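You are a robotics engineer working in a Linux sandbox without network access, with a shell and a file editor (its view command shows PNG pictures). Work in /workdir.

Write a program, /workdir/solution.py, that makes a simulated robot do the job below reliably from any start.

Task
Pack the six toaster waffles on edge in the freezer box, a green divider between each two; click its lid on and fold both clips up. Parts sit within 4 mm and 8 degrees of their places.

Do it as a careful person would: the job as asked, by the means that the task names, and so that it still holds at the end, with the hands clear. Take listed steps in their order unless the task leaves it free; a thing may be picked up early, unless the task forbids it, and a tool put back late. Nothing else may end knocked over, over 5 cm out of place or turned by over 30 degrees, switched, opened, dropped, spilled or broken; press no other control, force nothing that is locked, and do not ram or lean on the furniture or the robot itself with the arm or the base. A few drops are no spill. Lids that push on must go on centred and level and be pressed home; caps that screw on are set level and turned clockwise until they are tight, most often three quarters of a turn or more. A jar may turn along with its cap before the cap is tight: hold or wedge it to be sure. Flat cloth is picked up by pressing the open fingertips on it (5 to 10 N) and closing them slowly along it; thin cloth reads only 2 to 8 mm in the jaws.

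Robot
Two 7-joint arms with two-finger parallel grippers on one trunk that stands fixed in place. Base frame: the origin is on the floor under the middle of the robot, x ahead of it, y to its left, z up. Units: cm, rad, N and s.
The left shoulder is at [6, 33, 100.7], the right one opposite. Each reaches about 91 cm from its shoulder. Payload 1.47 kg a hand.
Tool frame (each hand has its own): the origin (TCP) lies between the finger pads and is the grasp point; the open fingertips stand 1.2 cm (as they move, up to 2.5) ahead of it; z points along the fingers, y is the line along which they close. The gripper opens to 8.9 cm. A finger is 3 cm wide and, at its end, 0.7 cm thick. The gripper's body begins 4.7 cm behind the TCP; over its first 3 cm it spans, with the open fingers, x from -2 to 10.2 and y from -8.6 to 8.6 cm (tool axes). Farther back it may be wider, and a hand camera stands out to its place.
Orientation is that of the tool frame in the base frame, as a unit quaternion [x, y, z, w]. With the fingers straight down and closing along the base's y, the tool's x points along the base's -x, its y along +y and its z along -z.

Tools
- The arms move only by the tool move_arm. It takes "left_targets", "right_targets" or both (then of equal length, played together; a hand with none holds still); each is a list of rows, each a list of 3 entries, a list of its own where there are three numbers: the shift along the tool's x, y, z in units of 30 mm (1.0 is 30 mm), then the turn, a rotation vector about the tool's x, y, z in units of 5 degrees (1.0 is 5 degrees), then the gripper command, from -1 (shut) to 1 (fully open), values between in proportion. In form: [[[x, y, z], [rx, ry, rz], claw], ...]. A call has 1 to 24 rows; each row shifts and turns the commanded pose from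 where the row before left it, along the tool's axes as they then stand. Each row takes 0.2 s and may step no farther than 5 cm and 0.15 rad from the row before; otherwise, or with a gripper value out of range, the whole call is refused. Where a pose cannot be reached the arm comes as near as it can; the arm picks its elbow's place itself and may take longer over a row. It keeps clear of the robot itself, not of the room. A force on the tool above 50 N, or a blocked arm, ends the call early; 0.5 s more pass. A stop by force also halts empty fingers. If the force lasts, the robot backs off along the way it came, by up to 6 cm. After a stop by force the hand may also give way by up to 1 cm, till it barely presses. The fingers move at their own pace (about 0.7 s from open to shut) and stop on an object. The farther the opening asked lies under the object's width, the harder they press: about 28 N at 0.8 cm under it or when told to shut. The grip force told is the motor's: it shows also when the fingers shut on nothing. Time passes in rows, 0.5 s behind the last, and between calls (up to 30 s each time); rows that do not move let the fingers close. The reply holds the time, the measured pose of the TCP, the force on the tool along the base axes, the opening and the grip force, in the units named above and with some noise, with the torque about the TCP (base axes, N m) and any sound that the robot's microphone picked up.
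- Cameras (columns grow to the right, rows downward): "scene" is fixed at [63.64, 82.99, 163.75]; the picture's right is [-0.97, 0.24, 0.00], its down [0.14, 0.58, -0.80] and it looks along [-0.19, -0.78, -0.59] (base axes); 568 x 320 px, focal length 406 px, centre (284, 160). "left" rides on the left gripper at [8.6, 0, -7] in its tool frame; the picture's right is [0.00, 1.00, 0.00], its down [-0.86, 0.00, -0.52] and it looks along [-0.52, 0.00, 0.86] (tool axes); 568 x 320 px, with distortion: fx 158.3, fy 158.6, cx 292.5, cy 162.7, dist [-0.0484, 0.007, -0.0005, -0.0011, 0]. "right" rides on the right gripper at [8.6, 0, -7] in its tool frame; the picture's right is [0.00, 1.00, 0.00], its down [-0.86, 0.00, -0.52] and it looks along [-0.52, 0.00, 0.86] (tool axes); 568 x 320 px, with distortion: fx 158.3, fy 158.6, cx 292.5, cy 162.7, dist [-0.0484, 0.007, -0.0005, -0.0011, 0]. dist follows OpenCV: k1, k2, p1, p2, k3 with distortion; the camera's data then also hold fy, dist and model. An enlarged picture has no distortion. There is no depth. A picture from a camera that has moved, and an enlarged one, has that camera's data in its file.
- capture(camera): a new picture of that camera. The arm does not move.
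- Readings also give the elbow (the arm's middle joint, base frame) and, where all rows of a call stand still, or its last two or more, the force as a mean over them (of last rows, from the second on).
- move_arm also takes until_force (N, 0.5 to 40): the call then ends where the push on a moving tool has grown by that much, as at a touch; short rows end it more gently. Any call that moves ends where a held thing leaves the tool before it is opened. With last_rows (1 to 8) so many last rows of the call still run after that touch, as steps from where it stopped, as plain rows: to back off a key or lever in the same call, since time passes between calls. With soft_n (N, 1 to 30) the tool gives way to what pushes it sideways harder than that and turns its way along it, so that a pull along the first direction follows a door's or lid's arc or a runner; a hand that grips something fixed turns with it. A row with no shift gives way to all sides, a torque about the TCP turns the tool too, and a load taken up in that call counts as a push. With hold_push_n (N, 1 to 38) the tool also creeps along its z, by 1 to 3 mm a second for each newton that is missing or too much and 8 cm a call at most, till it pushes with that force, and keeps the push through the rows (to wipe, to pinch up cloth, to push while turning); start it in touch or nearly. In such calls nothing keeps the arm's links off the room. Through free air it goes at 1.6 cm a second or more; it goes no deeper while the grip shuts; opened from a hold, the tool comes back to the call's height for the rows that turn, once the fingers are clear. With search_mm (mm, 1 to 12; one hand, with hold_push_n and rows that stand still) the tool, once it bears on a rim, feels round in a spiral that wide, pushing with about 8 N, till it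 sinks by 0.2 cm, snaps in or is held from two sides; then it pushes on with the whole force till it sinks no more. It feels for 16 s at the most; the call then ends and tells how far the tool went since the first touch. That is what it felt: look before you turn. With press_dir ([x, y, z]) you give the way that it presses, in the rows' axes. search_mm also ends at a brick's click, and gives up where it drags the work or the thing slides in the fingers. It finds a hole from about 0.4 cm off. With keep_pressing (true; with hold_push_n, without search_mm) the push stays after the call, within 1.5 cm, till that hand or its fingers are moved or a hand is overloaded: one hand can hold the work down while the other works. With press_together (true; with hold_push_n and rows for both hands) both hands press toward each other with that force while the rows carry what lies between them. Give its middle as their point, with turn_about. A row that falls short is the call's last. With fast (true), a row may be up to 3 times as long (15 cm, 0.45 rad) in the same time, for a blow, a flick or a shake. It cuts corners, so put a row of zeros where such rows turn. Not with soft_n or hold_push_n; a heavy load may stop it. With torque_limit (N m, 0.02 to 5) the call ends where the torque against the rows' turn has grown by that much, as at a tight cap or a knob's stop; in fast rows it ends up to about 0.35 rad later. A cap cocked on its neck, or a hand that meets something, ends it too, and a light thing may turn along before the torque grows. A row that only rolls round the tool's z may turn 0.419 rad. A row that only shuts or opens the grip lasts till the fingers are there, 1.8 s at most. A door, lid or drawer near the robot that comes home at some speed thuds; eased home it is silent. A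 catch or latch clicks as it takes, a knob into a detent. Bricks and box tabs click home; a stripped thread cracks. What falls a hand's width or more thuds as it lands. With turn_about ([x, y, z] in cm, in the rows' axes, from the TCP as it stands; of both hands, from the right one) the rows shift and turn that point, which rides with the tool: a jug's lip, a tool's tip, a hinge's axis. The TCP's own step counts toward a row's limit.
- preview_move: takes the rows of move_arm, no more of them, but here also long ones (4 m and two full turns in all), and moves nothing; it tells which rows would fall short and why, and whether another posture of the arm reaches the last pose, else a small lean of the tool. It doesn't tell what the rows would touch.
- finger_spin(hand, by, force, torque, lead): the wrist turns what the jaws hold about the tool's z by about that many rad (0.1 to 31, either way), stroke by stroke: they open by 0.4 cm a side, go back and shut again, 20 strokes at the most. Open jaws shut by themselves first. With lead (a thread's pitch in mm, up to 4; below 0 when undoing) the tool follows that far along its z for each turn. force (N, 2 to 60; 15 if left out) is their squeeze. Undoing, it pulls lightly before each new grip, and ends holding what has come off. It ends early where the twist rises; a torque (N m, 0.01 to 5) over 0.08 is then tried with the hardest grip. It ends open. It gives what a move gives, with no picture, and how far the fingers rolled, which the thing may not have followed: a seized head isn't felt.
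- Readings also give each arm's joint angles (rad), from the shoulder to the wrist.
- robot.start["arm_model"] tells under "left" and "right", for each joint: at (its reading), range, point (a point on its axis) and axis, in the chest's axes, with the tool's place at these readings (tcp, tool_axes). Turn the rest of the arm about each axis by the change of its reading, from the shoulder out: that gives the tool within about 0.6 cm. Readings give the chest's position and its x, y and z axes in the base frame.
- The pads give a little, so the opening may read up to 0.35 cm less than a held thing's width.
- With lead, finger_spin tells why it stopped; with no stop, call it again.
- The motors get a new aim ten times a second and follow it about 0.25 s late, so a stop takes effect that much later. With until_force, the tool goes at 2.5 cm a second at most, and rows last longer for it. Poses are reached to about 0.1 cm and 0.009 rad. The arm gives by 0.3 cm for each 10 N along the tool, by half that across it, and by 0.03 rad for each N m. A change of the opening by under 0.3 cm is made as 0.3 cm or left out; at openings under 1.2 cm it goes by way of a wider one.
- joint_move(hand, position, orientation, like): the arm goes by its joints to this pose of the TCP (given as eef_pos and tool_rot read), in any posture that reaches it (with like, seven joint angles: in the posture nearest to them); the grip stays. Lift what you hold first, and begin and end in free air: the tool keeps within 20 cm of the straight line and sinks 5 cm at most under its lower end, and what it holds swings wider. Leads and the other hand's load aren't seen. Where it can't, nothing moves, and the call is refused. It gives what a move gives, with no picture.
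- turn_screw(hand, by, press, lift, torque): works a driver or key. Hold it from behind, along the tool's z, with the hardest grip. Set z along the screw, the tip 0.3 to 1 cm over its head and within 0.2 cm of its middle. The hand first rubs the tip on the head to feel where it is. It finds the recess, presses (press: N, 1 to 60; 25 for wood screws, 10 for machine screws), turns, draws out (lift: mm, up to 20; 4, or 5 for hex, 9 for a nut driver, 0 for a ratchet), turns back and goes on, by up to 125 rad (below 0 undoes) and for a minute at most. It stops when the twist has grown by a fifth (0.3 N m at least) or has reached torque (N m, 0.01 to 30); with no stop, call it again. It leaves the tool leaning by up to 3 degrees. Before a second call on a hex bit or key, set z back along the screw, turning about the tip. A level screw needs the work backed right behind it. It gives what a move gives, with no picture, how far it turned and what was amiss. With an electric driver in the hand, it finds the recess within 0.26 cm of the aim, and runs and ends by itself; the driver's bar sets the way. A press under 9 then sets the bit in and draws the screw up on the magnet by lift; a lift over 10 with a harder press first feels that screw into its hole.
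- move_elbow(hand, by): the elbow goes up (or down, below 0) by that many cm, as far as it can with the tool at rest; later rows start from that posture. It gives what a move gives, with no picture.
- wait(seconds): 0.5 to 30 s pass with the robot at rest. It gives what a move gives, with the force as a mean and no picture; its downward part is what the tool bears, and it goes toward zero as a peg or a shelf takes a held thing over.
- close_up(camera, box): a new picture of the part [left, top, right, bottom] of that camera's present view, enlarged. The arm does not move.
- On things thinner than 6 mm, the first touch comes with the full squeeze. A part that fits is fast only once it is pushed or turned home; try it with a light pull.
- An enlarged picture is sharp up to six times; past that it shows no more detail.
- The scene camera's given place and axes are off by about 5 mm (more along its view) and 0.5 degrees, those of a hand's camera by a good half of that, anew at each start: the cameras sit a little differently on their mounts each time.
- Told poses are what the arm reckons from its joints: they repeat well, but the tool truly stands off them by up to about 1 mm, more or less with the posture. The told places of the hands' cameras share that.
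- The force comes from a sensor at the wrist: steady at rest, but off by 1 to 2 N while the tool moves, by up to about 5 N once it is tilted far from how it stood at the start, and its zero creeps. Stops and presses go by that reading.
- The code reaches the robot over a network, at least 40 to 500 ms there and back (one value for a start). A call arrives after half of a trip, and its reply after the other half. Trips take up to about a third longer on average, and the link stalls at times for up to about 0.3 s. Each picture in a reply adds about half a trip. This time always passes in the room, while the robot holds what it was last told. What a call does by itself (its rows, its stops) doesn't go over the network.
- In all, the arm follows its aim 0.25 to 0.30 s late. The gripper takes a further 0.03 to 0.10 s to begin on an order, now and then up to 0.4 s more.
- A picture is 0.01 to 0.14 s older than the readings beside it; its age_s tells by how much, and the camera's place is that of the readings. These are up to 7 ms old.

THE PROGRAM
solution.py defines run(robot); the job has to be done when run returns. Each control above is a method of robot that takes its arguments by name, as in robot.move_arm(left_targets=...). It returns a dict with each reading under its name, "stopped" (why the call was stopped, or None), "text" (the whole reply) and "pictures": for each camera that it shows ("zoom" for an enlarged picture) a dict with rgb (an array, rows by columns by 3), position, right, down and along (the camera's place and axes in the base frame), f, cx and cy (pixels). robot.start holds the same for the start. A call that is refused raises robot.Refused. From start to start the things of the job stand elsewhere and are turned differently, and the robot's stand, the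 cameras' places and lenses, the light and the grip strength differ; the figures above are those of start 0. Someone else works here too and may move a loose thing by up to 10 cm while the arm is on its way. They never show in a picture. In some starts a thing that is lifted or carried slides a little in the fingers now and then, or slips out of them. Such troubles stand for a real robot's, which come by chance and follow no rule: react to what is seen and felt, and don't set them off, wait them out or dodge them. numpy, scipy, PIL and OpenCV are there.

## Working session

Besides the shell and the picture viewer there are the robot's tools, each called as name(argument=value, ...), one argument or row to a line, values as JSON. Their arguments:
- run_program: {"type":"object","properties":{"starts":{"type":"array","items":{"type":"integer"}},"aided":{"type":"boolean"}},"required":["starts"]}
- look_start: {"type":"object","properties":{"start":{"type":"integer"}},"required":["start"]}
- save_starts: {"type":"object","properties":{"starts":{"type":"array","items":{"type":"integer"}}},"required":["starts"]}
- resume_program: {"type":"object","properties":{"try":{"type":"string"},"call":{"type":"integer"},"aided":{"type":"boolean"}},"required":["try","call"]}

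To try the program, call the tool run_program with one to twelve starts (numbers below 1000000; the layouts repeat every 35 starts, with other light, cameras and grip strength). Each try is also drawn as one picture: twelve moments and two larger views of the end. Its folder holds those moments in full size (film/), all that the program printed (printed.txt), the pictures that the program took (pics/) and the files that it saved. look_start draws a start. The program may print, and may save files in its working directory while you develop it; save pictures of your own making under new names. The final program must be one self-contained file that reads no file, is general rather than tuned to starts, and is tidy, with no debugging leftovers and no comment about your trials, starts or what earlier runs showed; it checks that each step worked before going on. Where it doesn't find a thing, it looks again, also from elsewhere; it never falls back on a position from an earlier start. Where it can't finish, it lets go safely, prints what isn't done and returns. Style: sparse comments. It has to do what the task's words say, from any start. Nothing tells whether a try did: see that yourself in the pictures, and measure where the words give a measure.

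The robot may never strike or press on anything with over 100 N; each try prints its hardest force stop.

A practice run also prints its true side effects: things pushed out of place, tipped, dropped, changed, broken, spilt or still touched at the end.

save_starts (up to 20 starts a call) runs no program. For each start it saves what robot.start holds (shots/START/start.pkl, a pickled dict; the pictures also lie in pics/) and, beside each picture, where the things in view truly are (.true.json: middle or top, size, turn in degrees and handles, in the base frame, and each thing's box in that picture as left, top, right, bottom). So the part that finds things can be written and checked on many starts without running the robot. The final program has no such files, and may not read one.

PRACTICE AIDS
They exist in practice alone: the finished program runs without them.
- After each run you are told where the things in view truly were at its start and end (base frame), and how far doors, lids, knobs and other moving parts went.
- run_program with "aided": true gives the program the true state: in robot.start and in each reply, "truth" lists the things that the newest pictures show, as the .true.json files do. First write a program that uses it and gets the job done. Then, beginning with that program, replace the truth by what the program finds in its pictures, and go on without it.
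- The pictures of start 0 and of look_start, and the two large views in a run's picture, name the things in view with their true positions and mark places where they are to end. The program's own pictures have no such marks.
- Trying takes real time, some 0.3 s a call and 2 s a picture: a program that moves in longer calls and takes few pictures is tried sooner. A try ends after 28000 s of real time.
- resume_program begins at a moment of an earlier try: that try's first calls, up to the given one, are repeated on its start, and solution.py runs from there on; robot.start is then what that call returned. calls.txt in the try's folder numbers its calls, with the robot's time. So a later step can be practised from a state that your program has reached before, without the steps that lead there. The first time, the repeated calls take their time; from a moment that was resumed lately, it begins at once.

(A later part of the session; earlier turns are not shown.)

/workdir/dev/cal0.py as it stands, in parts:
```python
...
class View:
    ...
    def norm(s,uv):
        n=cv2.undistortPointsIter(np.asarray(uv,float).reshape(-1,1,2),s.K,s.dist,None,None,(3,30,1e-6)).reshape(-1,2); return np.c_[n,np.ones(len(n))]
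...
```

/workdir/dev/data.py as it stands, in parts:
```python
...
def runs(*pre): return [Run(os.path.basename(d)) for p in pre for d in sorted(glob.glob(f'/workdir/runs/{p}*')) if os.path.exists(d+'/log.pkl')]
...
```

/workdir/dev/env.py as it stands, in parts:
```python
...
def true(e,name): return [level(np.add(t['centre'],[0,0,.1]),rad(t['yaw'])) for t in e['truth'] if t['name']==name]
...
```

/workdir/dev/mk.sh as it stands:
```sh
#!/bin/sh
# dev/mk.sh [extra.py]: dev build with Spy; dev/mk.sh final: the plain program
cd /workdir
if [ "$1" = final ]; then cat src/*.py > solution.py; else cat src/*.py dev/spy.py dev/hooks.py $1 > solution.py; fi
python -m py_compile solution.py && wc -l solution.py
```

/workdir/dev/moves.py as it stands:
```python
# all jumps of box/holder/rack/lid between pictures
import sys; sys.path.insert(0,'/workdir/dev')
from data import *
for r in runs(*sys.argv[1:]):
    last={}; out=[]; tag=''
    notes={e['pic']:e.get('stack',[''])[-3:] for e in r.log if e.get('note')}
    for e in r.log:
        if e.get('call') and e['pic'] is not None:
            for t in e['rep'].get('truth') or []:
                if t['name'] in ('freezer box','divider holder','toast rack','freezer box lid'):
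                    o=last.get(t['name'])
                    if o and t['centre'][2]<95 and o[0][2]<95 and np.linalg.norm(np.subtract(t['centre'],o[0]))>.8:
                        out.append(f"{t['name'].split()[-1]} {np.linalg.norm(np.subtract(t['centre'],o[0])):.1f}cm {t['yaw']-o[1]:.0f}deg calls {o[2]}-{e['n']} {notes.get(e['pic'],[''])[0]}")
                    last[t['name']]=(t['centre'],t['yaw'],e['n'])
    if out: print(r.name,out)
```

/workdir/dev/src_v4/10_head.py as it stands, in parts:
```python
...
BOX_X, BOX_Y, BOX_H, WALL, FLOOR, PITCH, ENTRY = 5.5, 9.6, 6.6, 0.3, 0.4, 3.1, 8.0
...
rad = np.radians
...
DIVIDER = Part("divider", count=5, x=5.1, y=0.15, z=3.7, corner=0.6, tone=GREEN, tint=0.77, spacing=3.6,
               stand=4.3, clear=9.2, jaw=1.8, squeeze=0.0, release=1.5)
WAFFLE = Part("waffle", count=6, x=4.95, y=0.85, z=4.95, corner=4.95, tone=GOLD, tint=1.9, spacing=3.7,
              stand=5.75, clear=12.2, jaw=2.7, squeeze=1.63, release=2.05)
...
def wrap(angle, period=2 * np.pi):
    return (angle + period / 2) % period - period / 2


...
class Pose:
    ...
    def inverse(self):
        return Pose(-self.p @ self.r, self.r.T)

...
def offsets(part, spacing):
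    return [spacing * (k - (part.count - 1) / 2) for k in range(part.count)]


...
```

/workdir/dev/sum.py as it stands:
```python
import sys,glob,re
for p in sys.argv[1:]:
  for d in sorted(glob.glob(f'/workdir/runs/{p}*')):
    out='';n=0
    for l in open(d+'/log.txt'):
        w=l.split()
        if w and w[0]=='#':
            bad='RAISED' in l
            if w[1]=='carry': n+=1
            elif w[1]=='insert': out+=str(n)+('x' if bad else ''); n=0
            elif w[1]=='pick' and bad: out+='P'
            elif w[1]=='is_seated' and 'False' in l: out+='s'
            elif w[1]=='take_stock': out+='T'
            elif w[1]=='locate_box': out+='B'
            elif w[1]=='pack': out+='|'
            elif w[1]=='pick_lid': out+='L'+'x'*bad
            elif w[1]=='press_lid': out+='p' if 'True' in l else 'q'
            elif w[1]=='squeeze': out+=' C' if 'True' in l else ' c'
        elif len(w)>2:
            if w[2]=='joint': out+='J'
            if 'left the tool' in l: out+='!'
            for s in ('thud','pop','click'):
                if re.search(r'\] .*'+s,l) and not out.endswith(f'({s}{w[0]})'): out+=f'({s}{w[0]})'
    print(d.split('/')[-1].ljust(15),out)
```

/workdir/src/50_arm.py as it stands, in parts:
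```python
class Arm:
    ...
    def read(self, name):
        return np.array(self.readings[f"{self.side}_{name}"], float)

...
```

run_program(
  starts=[2100,2101,2102,2103,2104,2105,2106,2107,2108,2109,2110,2111],
  aided=true,
)

```text
start 2100: the program ran to its end; ended at 380 s after 246 calls; force stops 0; side effects: none; picture: runs/026_start2100/film.png
truly, at the start (base frame, cm): freezer box middle [60.1, -22.3, 94.3], turned -38.0 degrees; divider middle [46.8, -12.5, 95.3], turned -39.0 degrees; divider middle [49.0, -9.7, 95.3], turned -39.0 degrees; divider middle [51.3, -6.8, 95.3], turned -39.0 degrees; divider middle [53.5, -4.0, 95.3], turned -39.0 degrees; divider middle [55.7, -1.2, 95.3], turned -39.0 degrees; toaster waffle middle [32.7, -5.3, 96.7], turned -49.0 degrees; toaster waffle middle [35.5, -2.9, 96.7], turned -49.0 degrees; toaster waffle middle [38.3, -0.4, 96.7], turned -49.0 degrees; toaster waffle middle [41.1, 2.0, 96.7], turned -49.0 degrees; toaster waffle middle [43.9, 4.4, 96.7], turned -49.0 degrees; toaster waffle middle [46.7, 6.8, 96.7], turned -49.0 degrees; freezer box lid middle [78.6, -36.2, 94.5], turned -116.0 degrees; left box clip middle [53.9, -17.6, 95.9], turned to 90.0 degrees (shut 0.0, open 90.0); heat dial middle [76.0, 51.6, 96.9], turned to 0.0 degrees (shut 0.0, open 180.0); toast rack middle [39.7, 0.8, 93.2], turned -49.0 degrees
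truly, at the end (base frame, cm): freezer box middle [60.0, -22.7, 94.3], turned -38.0 degrees; divider middle [60.1, -22.7, 95.1], turned -38.0 degrees; divider middle [58.2, -25.2, 95.1], turned -38.0 degrees; divider middle [56.3, -27.6, 95.1], turned -38.0 degrees; toaster waffle middle [60.9, -21.3, 96.4], turned -38.0 degrees; toaster waffle middle [59.0, -23.9, 96.4], turned -38.0 degrees; toaster waffle middle [57.1, -26.3, 96.4], turned -38.0 degrees; toaster waffle middle [55.2, -28.9, 96.4], turned -38.0 degrees; freezer box lid middle [60.0, -22.7, 100.7], turned -38.0 degrees; left box clip middle [55.1, -18.9, 97.4], turned to 0.0 degrees (shut 0.0, open 90.0); right box clip middle [64.9, -26.5, 97.4], turned to -0.0 degrees (shut 0.0, open 90.0); batter bowl middle [56.4, 16.5, 95.5], turned -135.0 degrees
truly, parts that move: left box clip turns from 0 (shut) to 90 (open) degrees: 90 at the start, 0 to 90 on the way, 0 at the end; heat dial turns from 0 (shut) to 180 (open) degrees: 0 at the start, 0 to 0 on the way, 0 at the end; right box clip turns from 0 (shut) to 90 (open) degrees: 90 at the start, -0 to 90 on the way, -0 at the end
Done: the box is packed, its lid is on and both clips are up.

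start 2101: the program ran to its end; ended at 460 s after 248 calls; force stops 0; side effects: none; picture: runs/026_start2101/film.png
truly, at the start (base frame, cm): freezer box middle [63.2, -25.6, 94.3], turned -59.0 degrees; divider middle [45.5, -19.4, 95.3], turned -32.0 degrees; divider middle [47.4, -16.3, 95.3], turned -32.0 degrees; divider middle [49.3, -13.2, 95.3], turned -32.0 degrees; divider middle [51.2, -10.2, 95.3], turned -32.0 degrees; divider middle [53.1, -7.1, 95.3], turned -32.0 degrees; toaster waffle middle [34.3, -5.8, 96.7], turned -48.0 degrees; toaster waffle middle [37.0, -3.3, 96.7], turned -48.0 degrees; toaster waffle middle [39.8, -0.8, 96.7], turned -48.0 degrees; toaster waffle middle [42.6, 1.6, 96.7], turned -48.0 degrees; toaster waffle middle [45.3, 4.1, 96.7], turned -48.0 degrees; toaster waffle middle [48.1, 6.5, 96.7], turned -48.0 degrees; freezer box lid middle [81.8, -42.1, 94.5], turned 158.0 degrees; toast rack middle [41.2, 0.4, 93.2], turned -48.0 degrees; divider holder middle [49.3, -13.2, 92.4], turned -32.0 degrees; batter bowl middle [56.4, 16.5, 95.5], turned -135.0 degrees
truly, at the end (base frame, cm): freezer box middle [63.0, -25.6, 94.3], turned -60.0 degrees; divider middle [68.5, -22.5, 95.1], turned -60.0 degrees; divider middle [65.7, -24.1, 95.1], turned -60.0 degrees; divider middle [63.0, -25.7, 95.1], turned -60.0 degrees; divider middle [60.4, -27.2, 95.1], turned -59.0 degrees; divider middle [57.7, -28.8, 95.1], turned -60.0 degrees; toaster waffle middle [69.7, -21.6, 96.4], turned -60.0 degrees; toaster waffle middle [67.1, -23.5, 96.3], turned -60.0 degrees; toaster waffle middle [64.3, -24.9, 96.4], turned -60.0 degrees; toaster waffle middle [61.7, -26.4, 96.4], turned -60.0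 degrees; toaster waffle middle [59.0, -28.1, 96.4], turned -60.0 degrees; toaster waffle middle [56.3, -29.5, 96.4], turned -60.0 degrees; freezer box lid middle [63.0, -25.6, 100.7], turned 120.0 degrees; right box clip middle [66.2, -31.0, 97.4], turned to -0.0 degrees (shut 0.0, open 90.0); left box clip middle [59.9, -20.3, 97.4], turned to 0.0 degrees (shut 0.0, open 90.0); batter bowl middle [56.4, 16.5, 95.5], turned -135.0 degrees
truly, parts that move: left box clip turns from 0 (shut) to 90 (open) degrees: 90 at the start, 0 to 90 on the way, 0 at the end; right box clip turns from 0 (shut) to 90 (open) degrees: 90 at the start, -0 to 90 on the way, -0 at the end
Done: the box is packed, its lid is on and both clips are up.

start 2102: the program ran to its end; ended at 383 s after 243 calls; force stops 0; side effects: none; picture: runs/026_start2102/film.png
truly, at the start (base frame, cm): freezer box middle [63.6, -25.3, 94.3], turned -45.0 degrees; divider middle [47.0, -21.8, 95.3], turned -46.0 degrees; divider middle [49.6, -19.3, 95.3], turned -46.0 degrees; divider middle [52.2, -16.8, 95.3], turned -46.0 degrees; divider middle [54.7, -14.2, 95.3], turned -46.0 degrees; divider middle [57.3, -11.7, 95.3], turned -46.0 degrees; toaster waffle middle [38.3, -9.2, 96.7], turned -48.0 degrees; toaster waffle middle [41.1, -6.7, 96.7], turned -48.0 degrees; toaster waffle middle [43.8, -4.2, 96.7], turned -48.0 degrees; toaster waffle middle [46.6, -1.7, 96.7], turned -48.0 degrees; toaster waffle middle [49.3, 0.7, 96.7], turned -48.0 degrees; toaster waffle middle [52.0, 3.2, 96.7], turned -48.0 degrees; freezer box lid middle [82.3, -41.2, 94.5], turned 23.0 degrees; left box clip middle [58.1, -19.7, 95.9], turned to 90.0 degrees (shut 0.0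, open 90.0); divider holder middle [52.2, -16.8, 92.4], turned -46.0 degrees; right box clip middle [69.1, -30.8, 95.9], turned to 90.0 degrees (shut 0.0, open 90.0)
truly, at the end (base frame, cm): freezer box middle [63.7, -25.4, 94.3], turned -46.0 degrees; divider middle [61.5, -27.6, 95.1], turned -46.0 degrees; divider middle [59.2, -29.8, 95.1], turned -46.0 degrees; toaster waffle middle [64.8, -24.3, 96.3], turned -46.0 degrees; toaster waffle middle [62.6, -26.4, 96.4], turned -46.0 degrees; toaster waffle middle [60.3, -28.8, 96.4], turned -46.0 degrees; toaster waffle middle [58.2, -30.8, 96.4], turned -46.0 degrees; freezer box lid middle [63.7, -25.4, 100.7], turned -46.0 degrees; left box clip middle [59.4, -20.9, 97.4], turned to -0.0 degrees (shut 0.0, open 90.0); divider holder middle [52.1, -17.4, 92.4], turned -46.0 degrees; right box clip middle [68.0, -29.8, 97.4], turned to -0.0 degrees (shut 0.0, open 90.0)
truly, parts that move: left box clip turns from 0 (shut) to 90 (open) degrees: 90 at the start, -0 to 90 on the way, -0 at the end; right box clip turns from 0 (shut) to 90 (open) degrees: 90 at the start, -0 to 90 on the way, -0 at the end
Done: the box is packed, its lid is on and both clips are up.

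start 2103: the program ran to its end; ended at 458 s after 253 calls; force stops 0; side effects: none; picture: runs/026_start2103/film.png
truly, at the start (base frame, cm): freezer box middle [65.8, -12.8, 94.3], turned 142.0 degrees; divider middle [48.4, -8.2, 95.3], turned -47.0 degrees; divider middle [51.0, -5.7, 95.3], turned -47.0 degrees; divider middle [53.6, -3.3, 95.3], turned -47.0 degrees; divider middle [56.3, -0.8, 95.3], turned -47.0 degrees; divider middle [58.9, 1.6, 95.3], turned -47.0 degrees; toaster waffle middle [39.1, 3.7, 96.7], turned -54.0 degrees; toaster waffle middle [42.1, 5.8, 96.7], turned -54.0 degrees; toaster waffle middle [45.1, 8.0, 96.7], turned -54.0 degrees; toaster waffle middle [48.1, 10.2, 96.7], turned -54.0 degrees; toaster waffle middle [51.1, 12.3, 96.7], turned -54.0 degrees; toaster waffle middle [54.1, 14.5, 96.7], turned -54.0 degrees; freezer box lid middle [89.7, -33.8, 94.5], turned 22.0 degrees; toast rack middle [46.6, 9.1, 93.2], turned -54.0 degrees; divider holder middle [53.6, -3.3, 92.4], turned -47.0 degrees; right box clip middle [59.6, -7.9, 95.9], turned to 90.0 degrees (shut 0.0, open 90.0)
truly, at the end (base frame, cm): freezer box middle [65.8, -12.8, 94.3], turned 141.0 degrees; divider middle [69.8, -8.0, 95.1], turned -39.0 degrees; divider middle [67.8, -10.4, 95.1], turned -39.0 degrees; divider middle [65.9, -12.8, 95.1], turned -39.0 degrees; divider middle [63.9, -15.2, 95.1], turned -39.0 degrees; divider middle [62.0, -17.6, 95.1], turned -39.0 degrees; toaster waffle middle [68.7, -9.2, 96.4], turned -39.0 degrees; toaster waffle middle [66.9, -11.7, 96.4], turned -39.0 degrees; toaster waffle middle [64.6, -13.9, 96.4], turned -39.0 degrees; toaster waffle middle [62.9, -16.4,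 96.4], turned -39.0 degrees; toaster waffle middle [60.9, -18.9, 96.4], turned 141.0 degrees; toaster waffle middle [70.7, -6.9, 96.4], turned -39.0 degrees; freezer box lid middle [65.8, -12.8, 100.7], turned -39.0 degrees
truly, parts that move: right box clip turns from 0 (shut) to 90 (open) degrees: 90 at the start, -0 to 90 on the way, -0 at the end; left box clip turns from 0 (shut) to 90 (open) degrees: 90 at the start, -0 to 90 on the way, -0 at the end
Done: the box is packed, its lid is on and both clips are up.

start 2104: the program ran to its end; ended at 379 s after 237 calls; force stops 0; side effects: none; picture: runs/026_start2104/film.png
truly, at the start (base frame, cm): freezer box middle [57.7, -21.5, 94.3], turned -47.0 degrees; divider middle [41.4, -19.8, 95.3], turned -32.0 degrees; divider middle [43.3, -16.7, 95.3], turned -32.0 degrees; divider middle [45.2, -13.6, 95.3], turned -32.0 degrees; divider middle [47.1, -10.6, 95.3], turned -32.0 degrees; divider middle [49.0, -7.5, 95.3], turned -32.0 degrees; toaster waffle middle [29.0, -10.0, 96.7], turned -45.0 degrees; toaster waffle middle [31.6, -7.3, 96.7], turned -45.0 degrees; toaster waffle middle [34.2, -4.7, 96.7], turned -45.0 degrees; toaster waffle middle [36.9, -2.1, 96.7], turned -45.0 degrees; toaster waffle middle [39.5, 0.5, 96.7], turned -45.0 degrees; toaster waffle middle [42.1, 3.1, 96.7], turned -45.0 degrees; freezer box lid middle [68.3, -36.2, 94.5], turned -59.0 degrees; toast rack middle [35.5, -3.4, 93.2], turned -45.0 degrees; batter bowl middle [52.8, 13.0, 95.5], turned -135.0 degrees; divider holder middle [45.2, -13.6, 92.4], turned -32.0 degrees
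truly, at the end (base frame, cm): freezer box middle [57.7, -21.5, 94.3], turned -48.0 degrees; divider middle [62.4, -17.4, 95.1], turned -48.0 degrees; divider middle [60.0, -19.4, 95.1], turned -48.0 degrees; divider middle [57.8, -21.6, 95.1], turned -47.0 degrees; divider middle [55.5, -23.7, 95.1], turned -47.0 degrees; divider middle [53.2, -25.8, 95.1], turned -47.0 degrees; toaster waffle middle [63.4, -16.3, 96.3], turned -48.0 degrees; toaster waffle middle [61.1, -18.4, 96.3], turned -48.0 degrees; toaster waffle middle [58.8, -20.6, 96.3], turned -48.0 degrees; toaster waffle middle [56.4, -22.4, 96.3], turned -48.0 degrees; toaster waffle middle [54.2, -24.7, 96.3], turned -48.0 degrees; toaster waffle middle [52.1, -26.7, 96.3], turned -47.0 degrees; freezer box lid middle [57.7, -21.5, 100.7], turned -48.0 degrees; right box clip middle [61.9, -26.1, 97.4], turned to -0.0 degrees (shut 0.0, open 90.0); left box clip middle [53.6, -17.0, 97.4], turned to -0.0 degrees (shut 0.0, open 90.0); divider holder middle [45.3, -13.5, 92.4], turned -32.0 degrees
truly, parts that move: left box clip turns from 0 (shut) to 90 (open) degrees: 90 at the start, -0 to 90 on the way, -0 at the end; right box clip turns from 0 (shut) to 90 (open) degrees: 90 at the start, -0 to 90 on the way, -0 at the end
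Done: the box is packed, its lid is on and both clips are up.

start 2105: the program ran to its end; ended at 382 s after 242 calls; force stops 0; side effects: none; picture: runs/026_start2105/film.png
truly, at the start (base frame, cm): freezer box middle [65.4, -18.2, 94.3], turned -43.0 degrees; divider middle [52.3, -11.2, 95.3], turned -29.0 degrees; divider middle [54.0, -8.0, 95.3], turned -29.0 degrees; divider middle [55.8, -4.9, 95.3], turned -29.0 degrees; divider middle [57.5, -1.7, 95.3], turned -29.0 degrees; divider middle [59.3, 1.4, 95.3], turned -29.0 degrees; toaster waffle middle [33.6, -0.9, 96.7], turned -55.0 degrees; toaster waffle middle [36.6, 1.2, 96.7], turned -55.0 degrees; toaster waffle middle [39.6, 3.3, 96.7], turned -55.0 degrees; toaster waffle middle [42.6, 5.5, 96.7], turned -55.0 degrees; toaster waffle middle [45.7, 7.6, 96.7], turned -55.0 degrees; toaster waffle middle [48.7, 9.7, 96.7], turned -55.0 degrees; freezer box lid middle [76.5, -30.1, 94.5], turned 141.0 degrees; toast rack middle [41.1, 4.4, 93.2], turned -55.0 degrees; divider holder middle [55.8, -4.9, 92.4], turned -29.0 degrees; batter bowl middle [59.9, 20.0, 95.5], turned -135.0 degrees
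truly, at the end (base frame, cm): freezer box middle [65.4, -18.2, 94.3], turned -43.0 degrees; divider middle [69.7, -13.7, 95.1], turned -44.0 degrees; divider middle [67.6, -15.9, 95.1], turned -43.0 degrees; divider middle [65.5, -18.2, 95.1], turned -43.0 degrees; divider middle [63.4, -20.4, 95.1], turned -43.0 degrees; divider middle [61.2, -22.7, 95.1], turned -43.0 degrees; toaster waffle middle [70.7, -12.5, 96.3], turned -43.0 degrees; toaster waffle middle [68.7, -14.9, 96.3], turned -43.0 degrees; toaster waffle middle [66.6, -17.2, 96.3], turned -43.0 degrees; toaster waffle middle [64.6, -19.3, 96.3], turned -43.0 degrees; toaster waffle middle [62.2, -21.7, 96.3], turned -43.0 degrees; toaster waffle middle [60.3, -23.9, 96.3], turned -43.0 degrees; freezer box lid middle [65.4, -18.2, 100.7], turned 137.0 degrees; batter bowl middle [59.9, 20.0, 95.5], turned -135.0 degrees
truly, parts that move: left box clip turns from 0 (shut) to 90 (open) degrees: 90 at the start, -0 to 90 on the way, -0 at the end; right box clip turns from 0 (shut) to 90 (open) degrees: 90 at the start, -0 to 90 on the way, -0 at the end
Done: the box is packed, its lid is on and both clips are up.

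start 2106: the program ran to its end; ended at 454 s after 250 calls; force stops 0; side effects: none; picture: runs/026_start2106/film.png
truly, at the start (base frame, cm): freezer box middle [65.0, -34.0, 94.3], turned -31.0 degrees; divider middle [51.6, -23.8, 95.3], turned -44.0 degrees; divider middle [54.1, -21.1, 95.3], turned -44.0 degrees; divider middle [56.6, -18.5, 95.3], turned -44.0 degrees; divider middle [59.1, -15.9, 95.3], turned -44.0 degrees; divider middle [61.5, -13.3, 95.3], turned -44.0 degrees; toaster waffle middle [34.5, -14.6, 96.7], turned -55.0 degrees; toaster waffle middle [37.5, -12.5, 96.7], turned -55.0 degrees; toaster waffle middle [40.5, -10.4, 96.7], turned -55.0 degrees; toaster waffle middle [43.6, -8.3, 96.7], turned -55.0 degrees; toaster waffle middle [46.6, -6.2, 96.7], turned -55.0 degrees; toaster waffle middle [49.6, -4.0, 96.7], turned -55.0 degrees; freezer box lid middle [81.4, -49.4, 94.5], turned -22.0 degrees; toast rack middle [42.1, -9.3, 93.2], turned -55.0 degrees; batter bowl middle [59.9, 5.9, 95.5], turned -135.0 degrees; divider holder middle [56.6, -18.5, 92.4], turned -44.0 degrees
truly, at the end (base frame, cm): freezer box middle [64.7, -34.1, 94.3], turned -30.0 degrees; divider middle [67.9, -28.8, 95.1], turned -30.0 degrees; divider middle [66.4, -31.4, 95.1], turned -30.0 degrees; divider middle [64.8, -34.2, 95.1], turned -30.0 degrees; divider middle [63.2, -36.8, 95.1], turned -30.0 degrees; divider middle [61.6, -39.5, 95.1], turned -30.0 degrees; toaster waffle middle [68.7, -27.5, 96.4], turned -30.0 degrees; toaster waffle middle [67.2, -30.1, 96.4], turned -30.0 degrees; toaster waffle middle [65.4, -32.7, 96.4], turned -30.0 degrees; toaster waffle middle [64.1, -35.5, 96.3], turned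 -30.0 degrees; toaster waffle middle [62.5, -38.2, 96.3], turned -30.0 degrees; toaster waffle middle [60.9, -40.9, 96.3], turned -30.0 degrees; freezer box lid middle [64.7, -34.1, 100.7], turned -30.0 degrees; left box clip middle [59.4, -31.0, 97.4], turned to -0.0 degrees (shut 0.0, open 90.0); right box clip middle [70.1, -37.2, 97.4], turned to -0.0 degrees (shut 0.0, open 90.0)
truly, parts that move: left box clip turns from 0 (shut) to 90 (open) degrees: 90 at the start, -0 to 90 on the way, -0 at the end; right box clip turns from 0 (shut) to 90 (open) degrees: 90 at the start, -0 to 90 on the way, -0 at the end
Done: the box is packed, its lid is on and both clips are up.

start 2107: the program ran to its end; ended at 359 s after 234 calls; force stops 0; side effects: none; picture: runs/026_start2107/film.png
truly, at the start (base frame, cm): freezer box middle [61.6, -22.2, 94.3], turned -30.0 degrees; divider middle [43.5, -15.7, 95.3], turned -45.0 degrees; divider middle [46.1, -13.2, 95.3], turned -45.0 degrees; divider middle [48.6, -10.6, 95.3], turned -45.0 degrees; divider middle [51.2, -8.1, 95.3], turned -45.0 degrees; divider middle [53.7, -5.6, 95.3], turned -45.0 degrees; toaster waffle middle [32.7, -4.5, 96.7], turned -51.0 degrees; toaster waffle middle [35.6, -2.2, 96.7], turned -51.0 degrees; toaster waffle middle [38.5, 0.1, 96.7], turned -51.0 degrees; toaster waffle middle [41.3, 2.4, 96.7], turned -51.0 degrees; toaster waffle middle [44.2, 4.7, 96.7], turned -51.0 degrees; toaster waffle middle [47.1, 7.1, 96.7], turned -51.0 degrees; freezer box lid middle [78.3, -37.0, 94.5], turned 11.0 degrees; toast rack middle [39.9, 1.3, 93.2], turned -51.0 degrees; batter bowl middle [56.4, 16.5, 95.5], turned -135.0 degrees; divider holder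 middle [48.6, -10.6, 92.4], turned -45.0 degrees
truly, at the end (base frame, cm): freezer box middle [61.3, -22.1, 94.3], turned -31.0 degrees; divider middle [64.5, -16.8, 95.1], turned -31.0 degrees; divider middle [62.9, -19.4, 95.1], turned -31.0 degrees; divider middle [61.3, -22.1, 95.1], turned -31.0 degrees; divider middle [59.8, -24.8, 95.1], turned -30.0 degrees; divider middle [58.2, -27.4, 95.1], turned -30.0 degrees; toaster waffle middle [65.2, -15.4, 96.4], turned -31.0 degrees; toaster waffle middle [63.7, -18.1, 96.4], turned -31.0 degrees; toaster waffle middle [62.1, -20.7, 96.4], turned -31.0 degrees; toaster waffle middle [60.3, -23.4, 96.4], turned -31.0 degrees; toaster waffle middle [58.8, -25.9, 96.4], turned -31.0 degrees; toaster waffle middle [57.2, -28.7, 96.4], turned -31.0 degrees; freezer box lid middle [61.3, -22.1, 100.7], turned -31.0 degrees; left box clip middle [55.9, -18.9, 97.4], turned to -0.0 degrees (shut 0.0, open 90.0); batter bowl middle [56.4, 16.5, 95.5], turned -135.0 degrees
truly, parts that move: left box clip turns from 0 (shut) to 90 (open) degrees: 90 at the start, -0 to 90 on the way, -0 at the end; right box clip turns from 0 (shut) to 90 (open) degrees: 90 at the start, -0 to 90 on the way, -0 at the end
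Done: the box is packed, its lid is on and both clips are up.

start 2108: the program ran to its end; ended at 383 s after 252 calls; force stops 0; side effects: none; picture: runs/026_start2108/film.png
truly, at the start (base frame, cm): freezer box middle [68.2, -23.7, 94.3], turned -130.0 degrees; divider middle [45.5, -16.4, 95.3], turned -61.0 degrees; divider middle [48.6, -14.6, 95.3], turned -61.0 degrees; divider middle [51.8, -12.9, 95.3], turned -61.0 degrees; divider middle [54.9, -11.2, 95.3], turned -61.0 degrees; divider middle [58.1, -9.4, 95.3], turned -61.0 degrees; toaster waffle middle [34.6, -7.3, 96.7], turned -43.0 degrees; toaster waffle middle [37.1, -4.6, 96.7], turned -43.0 degrees; toaster waffle middle [39.6, -1.9, 96.7], turned -43.0 degrees; toaster waffle middle [42.2, 0.8, 96.7], turned -43.0 degrees; toaster waffle middle [44.7, 3.5, 96.7], turned -43.0 degrees; toaster waffle middle [47.2, 6.2, 96.7], turned -43.0 degrees; freezer box lid middle [83.2, -42.0, 94.5], turned -47.0 degrees; toast rack middle [40.9, -0.6, 93.2], turned -43.0 degrees; batter bowl middle [59.9, 13.0, 95.5], turned -135.0 degrees; divider holder middle [51.8, -12.9, 92.4], turned -61.0 degrees
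truly, at the end (base frame, cm): freezer box middle [68.1, -24.1, 94.3], turned -127.0 degrees; divider middle [73.1, -27.8, 95.1], turned -127.0 degrees; divider middle [70.6, -25.9, 95.1], turned -127.0 degrees; divider middle [68.2, -24.0, 95.1], turned -127.0 degrees; divider middle [65.7, -22.1, 95.1], turned -128.0 degrees; divider middle [63.2, -20.2, 95.1], turned -128.0 degrees; toaster waffle middle [74.3, -28.7, 96.3], turned -127.0 degrees; toaster waffle middle [71.8, -26.9, 96.3], turned -127.0 degrees; toaster waffle middle [69.3, -24.9, 96.3], turned -127.0 degrees; toaster waffle middle [66.8, -23.1, 96.3], turned -127.0 degrees; toaster waffle middle [64.4, -21.2, 96.3], turned -127.0 degrees; toaster waffle middle [62.0, -19.3, 96.3], turned -128.0 degrees; freezer box lid middle [68.1, -24.1, 100.7], turned -127.0 degrees; right box clip middle [64.4, -29.0, 97.4], turned to -0.0 degrees (shut 0.0, open 90.0)
truly, parts that move: right box clip turns from 0 (shut) to 90 (open) degrees: 90 at the start, -0 to 90 on the way, -0 at the end; left box clip turns from 0 (shut) to 90 (open) degrees: 90 at the start, -0 to 90 on the way, -0 at the end
Done: the box is packed, its lid is on and both clips are up.

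start 2109: the program ran to its end; ended at 427 s after 246 calls; force stops 0; side effects: none; picture: runs/026_start2109/film.png
truly, at the start (base frame, cm): freezer box middle [63.1, -23.1, 94.3], turned 119.0 degrees; divider middle [46.8, -17.4, 95.3], turned -34.0 degrees; divider middle [48.8, -14.4, 95.3], turned -34.0 degrees; divider middle [50.9, -11.5, 95.3], turned -34.0 degrees; divider middle [52.9, -8.5, 95.3], turned -34.0 degrees; divider middle [54.9, -5.5, 95.3], turned -34.0 degrees; toaster waffle middle [34.7, -5.4, 96.7], turned -41.0 degrees; toaster waffle middle [37.2, -2.6, 96.7], turned -41.0 degrees; toaster waffle middle [39.6, 0.2, 96.7], turned -41.0 degrees; toaster waffle middle [42.0, 2.9, 96.7], turned -41.0 degrees; toaster waffle middle [44.5, 5.7, 96.7], turned -41.0 degrees; toaster waffle middle [46.9, 8.5, 96.7], turned -41.0 degrees; freezer box lid middle [79.9, -38.3, 94.5], turned -132.0 degrees; toast rack middle [40.8, 1.6, 93.2], turned -41.0 degrees; batter bowl middle [56.4, 16.5, 95.5], turned -135.0 degrees; divider holder middle [50.9, -11.5, 92.4], turned -34.0 degrees
truly, at the end (base frame, cm): freezer box middle [63.0, -23.2, 94.3], turned 118.0 degrees; divider middle [68.5, -20.3, 95.1], turned -62.0 degrees; divider middle [65.7, -21.8, 95.1], turned -62.0 degrees; divider middle [63.0, -23.3, 95.1], turned -62.0 degrees; divider middle [60.2, -24.8, 95.1], turned -62.0 degrees; divider middle [57.5, -26.2, 95.1], turned -62.0 degrees; toaster waffle middle [69.7, -19.3, 96.3], turned -62.0 degrees; toaster waffle middle [67.0, -21.0, 96.3], turned -62.0 degrees; toaster waffle middle [64.2, -22.5, 96.3], turned -62.0 degrees; toaster waffle middle [61.6, -24.0, 96.4], turned -62.0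 degrees; toaster waffle middle [58.9, -25.5, 96.4], turned -62.0 degrees; toaster waffle middle [56.1, -27.0, 96.4], turned -62.0 degrees; freezer box lid middle [63.0, -23.2, 100.7], turned -62.0 degrees; left box clip middle [65.9, -28.7, 97.4], turned to -0.0 degrees (shut 0.0, open 90.0); batter bowl middle [56.4, 16.5, 95.5], turned -135.0 degrees
truly, parts that move: right box clip turns from 0 (shut) to 90 (open) degrees: 90 at the start, -0 to 90 on the way, -0 at the end; left box clip turns from 0 (shut) to 90 (open) degrees: 90 at the start, -0 to 90 on the way, -0 at the end
Done: the box is packed, its lid is on and both clips are up.

start 2110: the program ran to its end; ended at 382 s after 245 calls; force stops 0; side effects: none; picture: runs/026_start2110/film.png
truly, at the start (base frame, cm): freezer box middle [60.5, -20.4, 94.3], turned -65.0 degrees; divider middle [42.4, -14.4, 95.3], turned -42.0 degrees; divider middle [44.8, -11.7, 95.3], turned -42.0 degrees; divider middle [47.2, -9.0, 95.3], turned -42.0 degrees; divider middle [49.6, -6.4, 95.3], turned -42.0 degrees; divider middle [52.0, -3.7, 95.3], turned -42.0 degrees; toaster waffle middle [31.2, -4.9, 96.7], turned -41.0 degrees; toaster waffle middle [33.6, -2.1, 96.7], turned -41.0 degrees; toaster waffle middle [36.1, 0.7, 96.7], turned -41.0 degrees; toaster waffle middle [38.5, 3.5, 96.7], turned -41.0 degrees; toaster waffle middle [40.9, 6.3, 96.7], turned -41.0 degrees; toaster waffle middle [43.3, 9.2, 96.7], turned -41.0 degrees; freezer box lid middle [75.2, -35.4, 94.5], turned -50.0 degrees; toast rack middle [37.3, 2.1, 93.2], turned -41.0 degrees; divider holder middle [47.2, -9.0, 92.4], turned -42.0 degrees; left box clip middle [57.1, -13.3, 95.9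], turned to 90.0 degrees (shut 0.0, open 90.0)
truly, at the end (base frame, cm): freezer box middle [60.4, -20.3, 94.3], turned -65.0 degrees; divider middle [66.1, -17.8, 95.1], turned -66.0 degrees; divider middle [63.2, -19.1, 95.1], turned -66.0 degrees; divider middle [60.5, -20.4, 95.1], turned -65.0 degrees; divider middle [57.6, -21.7, 95.1], turned -65.0 degrees; divider middle [54.8, -23.0, 95.1], turned -65.0 degrees; toaster waffle middle [67.5, -17.2, 96.3], turned -66.0 degrees; toaster waffle middle [64.7, -18.5, 96.3], turned -66.0 degrees; toaster waffle middle [61.8, -19.8, 96.4], turned -65.0 degrees; toaster waffle middle [58.9, -21.0, 96.4], turned -65.0 degrees; toaster waffle middle [56.1, -22.4, 96.4], turned -65.0 degrees; toaster waffle middle [53.4, -23.6, 96.4], turned -65.0 degrees; freezer box lid middle [60.4, -20.3, 100.7], turned -65.0 degrees; right box clip middle [63.0, -26.0, 97.4], turned to -0.0 degrees (shut 0.0, open 90.0); batter bowl middle [56.4, 16.5, 95.5], turned -135.0 degrees
truly, parts that move: left box clip turns from 0 (shut) to 90 (open) degrees: 90 at the start, -0 to 90 on the way, -0 at the end; right box clip turns from 0 (shut) to 90 (open) degrees: 90 at the start, -0 to 90 on the way, -0 at the end
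Done: the box is packed, its lid is on and both clips are up.

start 2111: the program ran to its end; ended at 437 s after 271 calls; force stops 0; side effects: none; picture: runs/026_start2111/film.png
truly, at the start (base frame, cm): freezer box middle [61.2, -29.4, 94.3], turned -44.0 degrees; divider middle [44.0, -25.0, 95.3], turned -46.0 degrees; divider middle [46.6, -22.5, 95.3], turned -46.0 degrees; divider middle [49.2, -20.0, 95.3], turned -46.0 degrees; divider middle [51.8, -17.5, 95.3], turned -46.0 degrees; divider middle [54.4, -15.0, 95.3], turned -46.0 degrees; toaster waffle middle [35.2, -13.3, 96.7], turned -42.0 degrees; toaster waffle middle [37.6, -10.5, 96.7], turned -42.0 degrees; toaster waffle middle [40.1, -7.8, 96.7], turned -42.0 degrees; toaster waffle middle [42.6, -5.1, 96.7], turned -42.0 degrees; toaster waffle middle [45.1, -2.3, 96.7], turned -42.0 degrees; toaster waffle middle [47.6, 0.4, 96.7], turned -42.0 degrees; freezer box lid middle [76.6, -44.7, 94.5], turned -142.0 degrees; toast rack middle [41.4, -6.4, 93.2], turned -42.0 degrees; divider holder middle [49.2, -20.0, 92.4], turned -46.0 degrees; left box clip middle [55.5, -24.0, 95.9], turned to 90.0 degrees (shut 0.0, open 90.0)
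truly, at the end (base frame, cm): freezer box middle [61.1, -29.3, 94.3], turned -45.0 degrees; divider middle [65.5, -24.8, 95.1], turned -45.0 degrees; divider middle [63.3, -27.0, 95.1], turned -45.0 degrees; divider middle [61.1, -29.2, 95.1], turned -45.0 degrees; divider middle [58.9, -31.4, 95.1], turned -45.0 degrees; divider middle [56.7, -33.6, 95.1], turned -45.0 degrees; toaster waffle middle [66.6, -23.7, 96.4], turned -45.0 degrees; toaster waffle middle [64.1, -25.9, 96.3], turned -45.0 degrees; toaster waffle middle [62.2, -28.3, 96.4], turned -45.0 degrees; toaster waffle middle [55.6, -34.9, 96.4], turned -45.0 degrees; toaster waffle middle [59.9, -30.4, 96.4], turned -45.0 degrees; toaster waffle middle [57.8, -32.4, 96.4], turned -45.0 degrees; freezer box lid middle [61.1, -29.3, 100.7], turned -45.0 degrees; left box clip middle [56.7, -24.9, 97.4], turned to -0.0 degrees (shut 0.0, open 90.0); divider holder middle [49.1, -20.3, 92.4], turned -46.0 degrees; right box clip middle [65.5, -33.6, 97.4], turned to -0.0 degrees (shut 0.0, open 90.0)
truly, parts that move: left box clip turns from 0 (shut) to 90 (open) degrees: 90 at the start, -0 to 90 on the way, -0 at the end; right box clip turns from 0 (shut) to 90 (open) degrees: 90 at the start, -0 to 90 on the way, -0 at the end
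Trying again: a waffle is not where it was
Done: the box is packed, its lid is on and both clips are up.
```

```bash
cd /workdir; cp -r src dev/src_v4; dev/mk.sh final; python dev/sum.py 026; cat > dev/endcheck.py <<'E'
exec(open('/workdir/dev/env.py').read())
for r in runs(*sys.argv[1:]):
    e=[e for e in r.log if e.get('note') and e.get('truth')][-1]
    b=true(e,'freezer box')[0]; out=[]
    for n,part in (('divider',DIVIDER),('toaster waffle',WAFFLE)):
        T=sorted([(tuple(b.inverse()(np.add(t['centre'],[0,0,.1])))[::-1][1:],t['centre'][2],abs(np.degrees(wrap(rad(t['yaw'])-b.yaw,np.pi))),t.get('tilt',0)) for t in e['truth'] if t['name']==n])
        if len(T)!=part.count: out.append(f'{n} only {len(T)}'); continue
        A=np.array([[t[0][1],t[0][0]-y,t[1]-91-FLOOR-part.z,t[2],t[3]] for t,y in zip(T,offsets(part,PITCH))])
        out.append(f'{part.name} {abs(A).max(0)}')
    F=max(np.linalg.norm(x['rep'].get(h+'_force',[0])) for x in r.log if 'rep' in x for h in ('left','right'))
    print(r.name,*out,'Fmax %.0f'%F)
E
python dev/endcheck.py 026; python dev/moves.py 026; ls runs/026_start2100 runs/026_start2100/film
```

```text
1101 solution.py
026_start2100   B11111|111111|Lp(click232)(click234) CJ
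026_start2101   B11111|111111|Lp(click236)(click237) C
026_start2102   B11111|11J1111|Lp(click228)(click232) C
026_start2103   B11111|J11J1111|Lp(click240)(click241) CJ
026_start2104   B11111|111111|Lp(click224)(click226) C
026_start2105   B11111|111111|Lp(click228)(click231) C
026_start2106   B11111|111111|Lp(click237)(click239) C
026_start2107   B11111|111111|Lp(click220)(click223) C
026_start2108   B11111|111111|Lp(click232)(click240) CJ
026_start2109   B11111|111111|Lp(click229)(click235) C
026_start2110   B11111|111111|Lp(click232)(click234) C
026_start2111   B11111|1111sT11PT1|Lp(click258)(click259) CJ
026_start2100 divider [0.12 0.06 0.   0.   0.  ] waffle [ 0.15  0.11  0.05  0.   90.  ] Fmax 25
026_start2101 divider [0.12 0.11 0.   1.   0.  ] waffle [ 0.23  0.07  0.05  0.   90.  ] Fmax 18
026_start2102 divider [0.07 0.09 0.   0.   0.  ] waffle [ 0.08  0.16  0.05  0.   90.  ] Fmax 22
026_start2103 divider [0.09 0.08 0.   0.   0.  ] waffle [ 0.24  0.08  0.05  0.   90.  ] Fmax 25
026_start2104 divider [0.18 0.04 0.   1.   0.  ] waffle [ 0.2   0.13  0.05  1.   90.  ] Fmax 26
026_start2105 divider [0.08 0.13 0.   1.   0.  ] waffle [ 0.2   0.2   0.05  0.   90.  ] Fmax 29
026_start2106 divider [0.14 0.09 0.   0.   0.  ] waffle [ 0.18  0.06  0.05  0.   90.  ] Fmax 23
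026_start2107 divider [0.1  0.06 0.   1.   0.  ] waffle [ 0.19  0.11  0.05  0.   90.  ] Fmax 24
026_start2108 divider [0.17 0.06 0.   1.   0.  ] waffle [ 0.16  0.11  0.05  1.   90.  ] Fmax 31
026_start2109 divider [0.1  0.12 0.   0.   0.  ] waffle [ 0.3   0.16  0.05  0.   90.  ] Fmax 30
026_start2110 divider [0.14 0.06 0.   1.   0.  ] waffle [ 0.19  0.13  0.05  1.   90.  ] Fmax 32
026_start2111 divider [0.07 0.09 0.   0.   0.  ] waffle [ 0.28  0.12  0.05  0.   90.  ] Fmax 26
runs/026_start2100:
calls.txt
film
film.png
log.pkl
log.txt
pics
printed.txt
solution.py

runs/026_start2100/film:
00_0s.png
01_22s.png
02_40s.png
03_65s.png
04_89s.png
05_112s.png
06_133s.png
07_165s.png
08_207s.png
09_264s.png
10_314s.png
11_380s.png
```

View /workdir/runs/026_start2100/film.png

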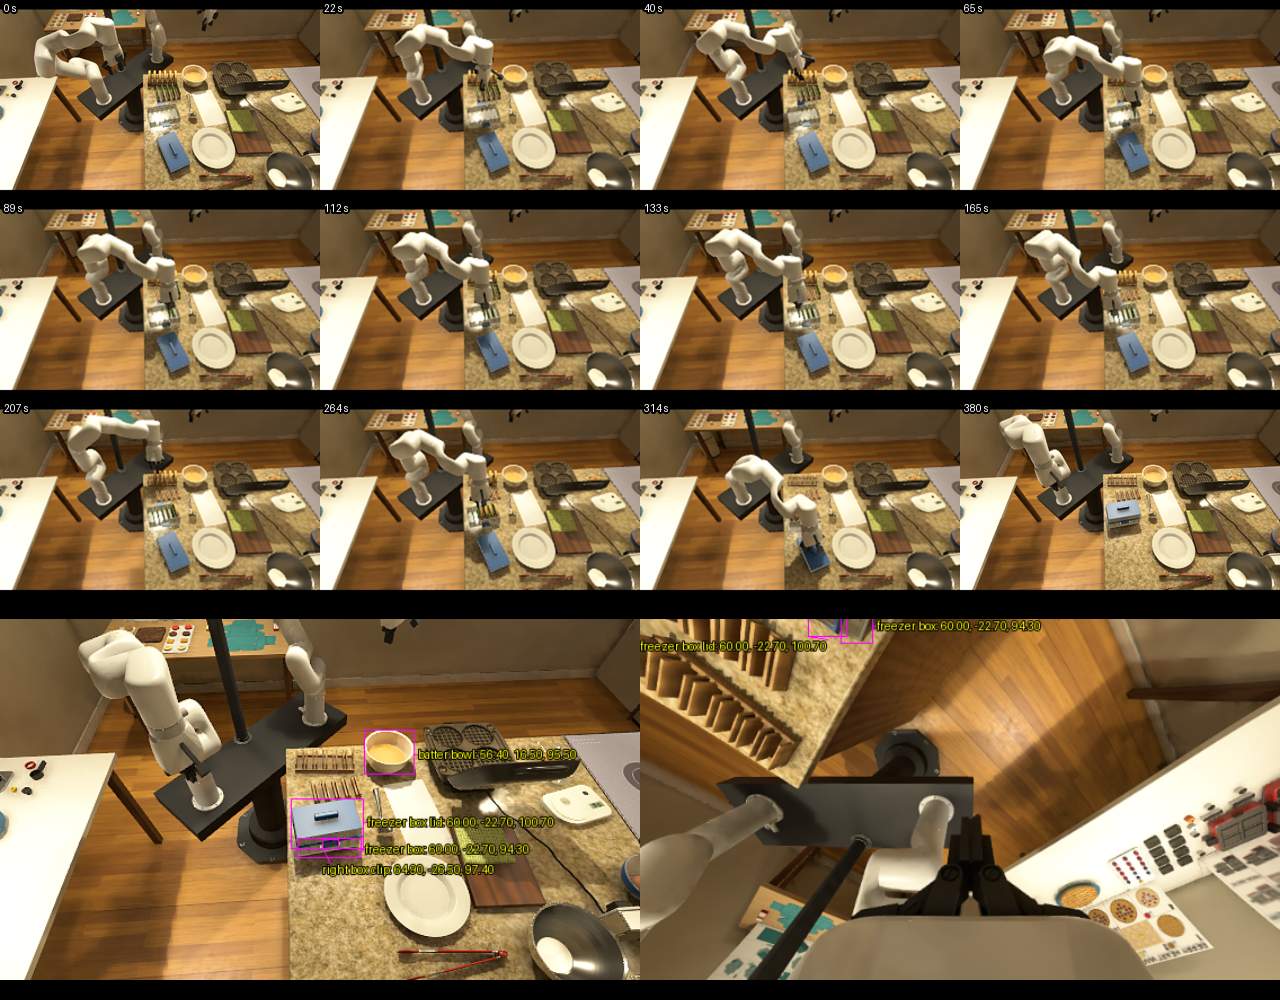

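```bash
cd /workdir && n=$(grep -n "^# is_seated.*False" runs/026_start2111/log.txt | cut -d: -f1); sed -n "$((n-34)),$((n+1))p" runs/026_start2111/log.txt | sed 's/ q\[[^]]*\]//' | cut -c1-170; grep "^# take_stock\|RAISED" runs/026_start2111/log.txt | cut -c1-220; grep -h "^# fit (V part_edges" runs/026_start2111/log.txt | awk '{print $7,$NF}' | tr '\n' ';'
```

```text
150 t244.8 move_ r n3 p[61.9, -27.99, 106.53] F[-0.3, -0.7, 0.0] o2.09/0.0  
151 close_up {'camera': 'right', 'box': [234, 117, 348, 232]} pic 40
# look_closely ( waffle <62.24 -28.23 96.45 y-44.1 t0.0>) -> V
# is_seated ( waffle <-0.40 0.00 5.54 y0.0 t15.0> 1.55) -> True
# transfer ( waffle (<42.66 -5.68 96.85 y-42.7 t0.0> <45.17 -2.96 96.85 y-42.7 t0.0> <47.68 -0.24 96.85 y-42.7 t0.0>) (-7.75 -4.65 -1.55 1.55)) -> (1.55)
# next_transfer ( waffle (<45.17 -2.96 96.85 y-42.7 t0.0> <47.68 -0.24 96.85 y-42.7 t0.0>) (-7.75 -4.65 -1.55)) -> (right <-0.40 0.00 5.54 y0.0 t15.0> <42.66 -5.68 96.85 
152 t247.9 move_ r n10 p[42.3, -5.4, 106.93] F[-0.5, -0.5, 0.1] o2.67/0.0  
153 close_up {'camera': 'right', 'box': [234, 117, 348, 232]} pic 41
# look_closely ( waffle <42.66 -5.68 96.85 y-42.7 t0.0>) -> V
# search ((V) part_edges <42.66 -5.68 96.85 y-42.7 t0.0> 1.60 0.14 0.15) -> (<42.66 -5.38 96.85 y-42.7 t0.0> 0.89)
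# fit (V part_edges <42.66 -5.38 96.85 y-42.7 t0.0>  (0.30 0.90 0.45 0.22)) -> (<42.65 -5.33 96.85 y-42.5 t0.0> 0.95)
# sight_part ( waffle <42.66 -5.68 96.85 y-42.7 t0.0>) -> <42.65 -5.33 96.85 y-42.5 t0.0>
154 t250.7 move_ r n2 p[42.33, -5.05, 102.38] F[-0.4, -0.4, -0.1] o2.67/0.1  
155 t251.9 move_ r n1 p[42.33, -5.05, 102.4] F[-0.3, -0.4, 0.2] o1.68/1.1  
# take_up ( <42.65 -5.33 96.85 y-42.5 t0.0> ) -> <-0.42 -0.02 5.55 y-0.1 t15.0>
156 t253.4 move_ r n4 p[42.35, -5.03, 105.92] F[-0.4, -0.6, -0.7] o1.72/1.0  
# grasp ( waffle <42.65 -5.33 96.85 y-42.5 t0.0> <-0.40 0.00 5.54 y0.0 t15.0>) -> <-0.42 -0.00 5.55 y0.0 t15.0>
# pick ( waffle <42.66 -5.68 96.85 y-42.7 t0.0> <-0.40 0.00 5.54 y0.0 t15.0>) -> <-0.42 -0.00 5.55 y0.0 t15.0>
157 t256.2 move_ r n10 p[59.91, -30.05, 113.89] F[-0.8, -0.5, 0.2] o1.68/0.1  
158 close_up {'camera': 'right', 'box': [211, 88, 354, 209]} pic 42
# search ((V) box_edges <61.16 -29.35 91.10 y-44.1 t0.0> 1.60 0.14 0.15) -> (<61.16 -29.35 91.10 y-44.1 t0.0> 0.82)
# fit (V box_edges <61.16 -29.35 91.10 y-44.1 t0.0>  (0.45 0.22)) -> (<61.16 -29.33 91.10 y-44.0 t0.0> 0.64)
# approach_box ( <-0.42 -1.55 22.70 y0.0 t15.0>) -> V
# fit (V part_edges <60.19 -30.34 108.34 y-43.6 t0.3>  (0.30 0.90 0.45 0.22)) -> (<59.76 -30.79 108.34 y-43.6 t0.3> 0.14)
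# carry ( waffle <-0.42 -0.00 5.55 y0.0 t15.0> -1.55) -> <-0.42 -0.00 5.55 y0.0 t15.0>
159 t257.6 move_ r n1 p[59.85, -30.16, 109.93] F[-0.4, -0.6, -0.2] o1.68/0.0  
160 t261.4 move_ r n8 p[59.8, -30.14, 102.06] F[-0.1, -0.4, 0.0] o1.68/0.1  
# insert ( waffle <-0.42 -0.00 5.55 y0.0 t15.0> -1.55) -> None
161 t262.9 move_ r n1 p[59.79, -30.13, 102.08] F[-0.2, -0.3, 0.1] o2.09/0.0  
162 t264.2 move_ r n3 p[59.8, -30.1, 106.7] F[-0.7, -0.5, -0.4] o2.09/0.2  
# let_go ( 2.05) -> None
163 t265.4 move_ r n2 p[59.8, -30.12, 106.45] F[-0.6, -0.6, -0.2] o2.09/0.2  
164 close_up {'camera': 'right', 'box': [235, 117, 349, 232]} pic 43
# look_closely ( waffle <60.09 -30.44 96.45 y-44.0 t0.0>) -> V
# is_seated ( waffle <-0.40 0.00 5.54 y0.0 t15.0> -1.55) -> False
# transfer ( waffle (<45.17 -2.96 96.85 y-42.7 t0.0> <47.68 -0.24 96.85 y-42.7 t0.0>) (-7.75 -4.65 -1.55)) -> ()
# take_stock ( waffle 3) -> (<45.01 -2.84 96.85 y-42.7 t0.0> <47.61 -0.04 96.85 y-42.7 t0.0> <56.01 10.36 96.85 y-25.5 t0.0>)
# pick ( waffle <56.01 10.36 96.85 y-25.5 t0.0> <-0.40 0.00 5.54 y0.0 t15.0>) RAISED Setback('a waffle is not where it was')
# take_stock ( waffle 1) -> (<47.81 -9.84 96.85 y-39.3 t0.0>)
95.40 0.83);104.06 0.89);95.40 0.85);104.01 0.78);95.40 0.88);104.00 0.89);95.40 0.95);103.95 0.89);95.40 0.92);103.96 0.78);96.85 0.90);108.23 0.83);96.85 0.85);108.38 0.39);96.85 0.90);108.39 0.78);96.85 0.95);108.34 0.14);96.85 0.93);108.21 0.67);96.85 0.85);108.31 0.68);96.85 0.80);96.85 0.68);108.24 0.30);
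```

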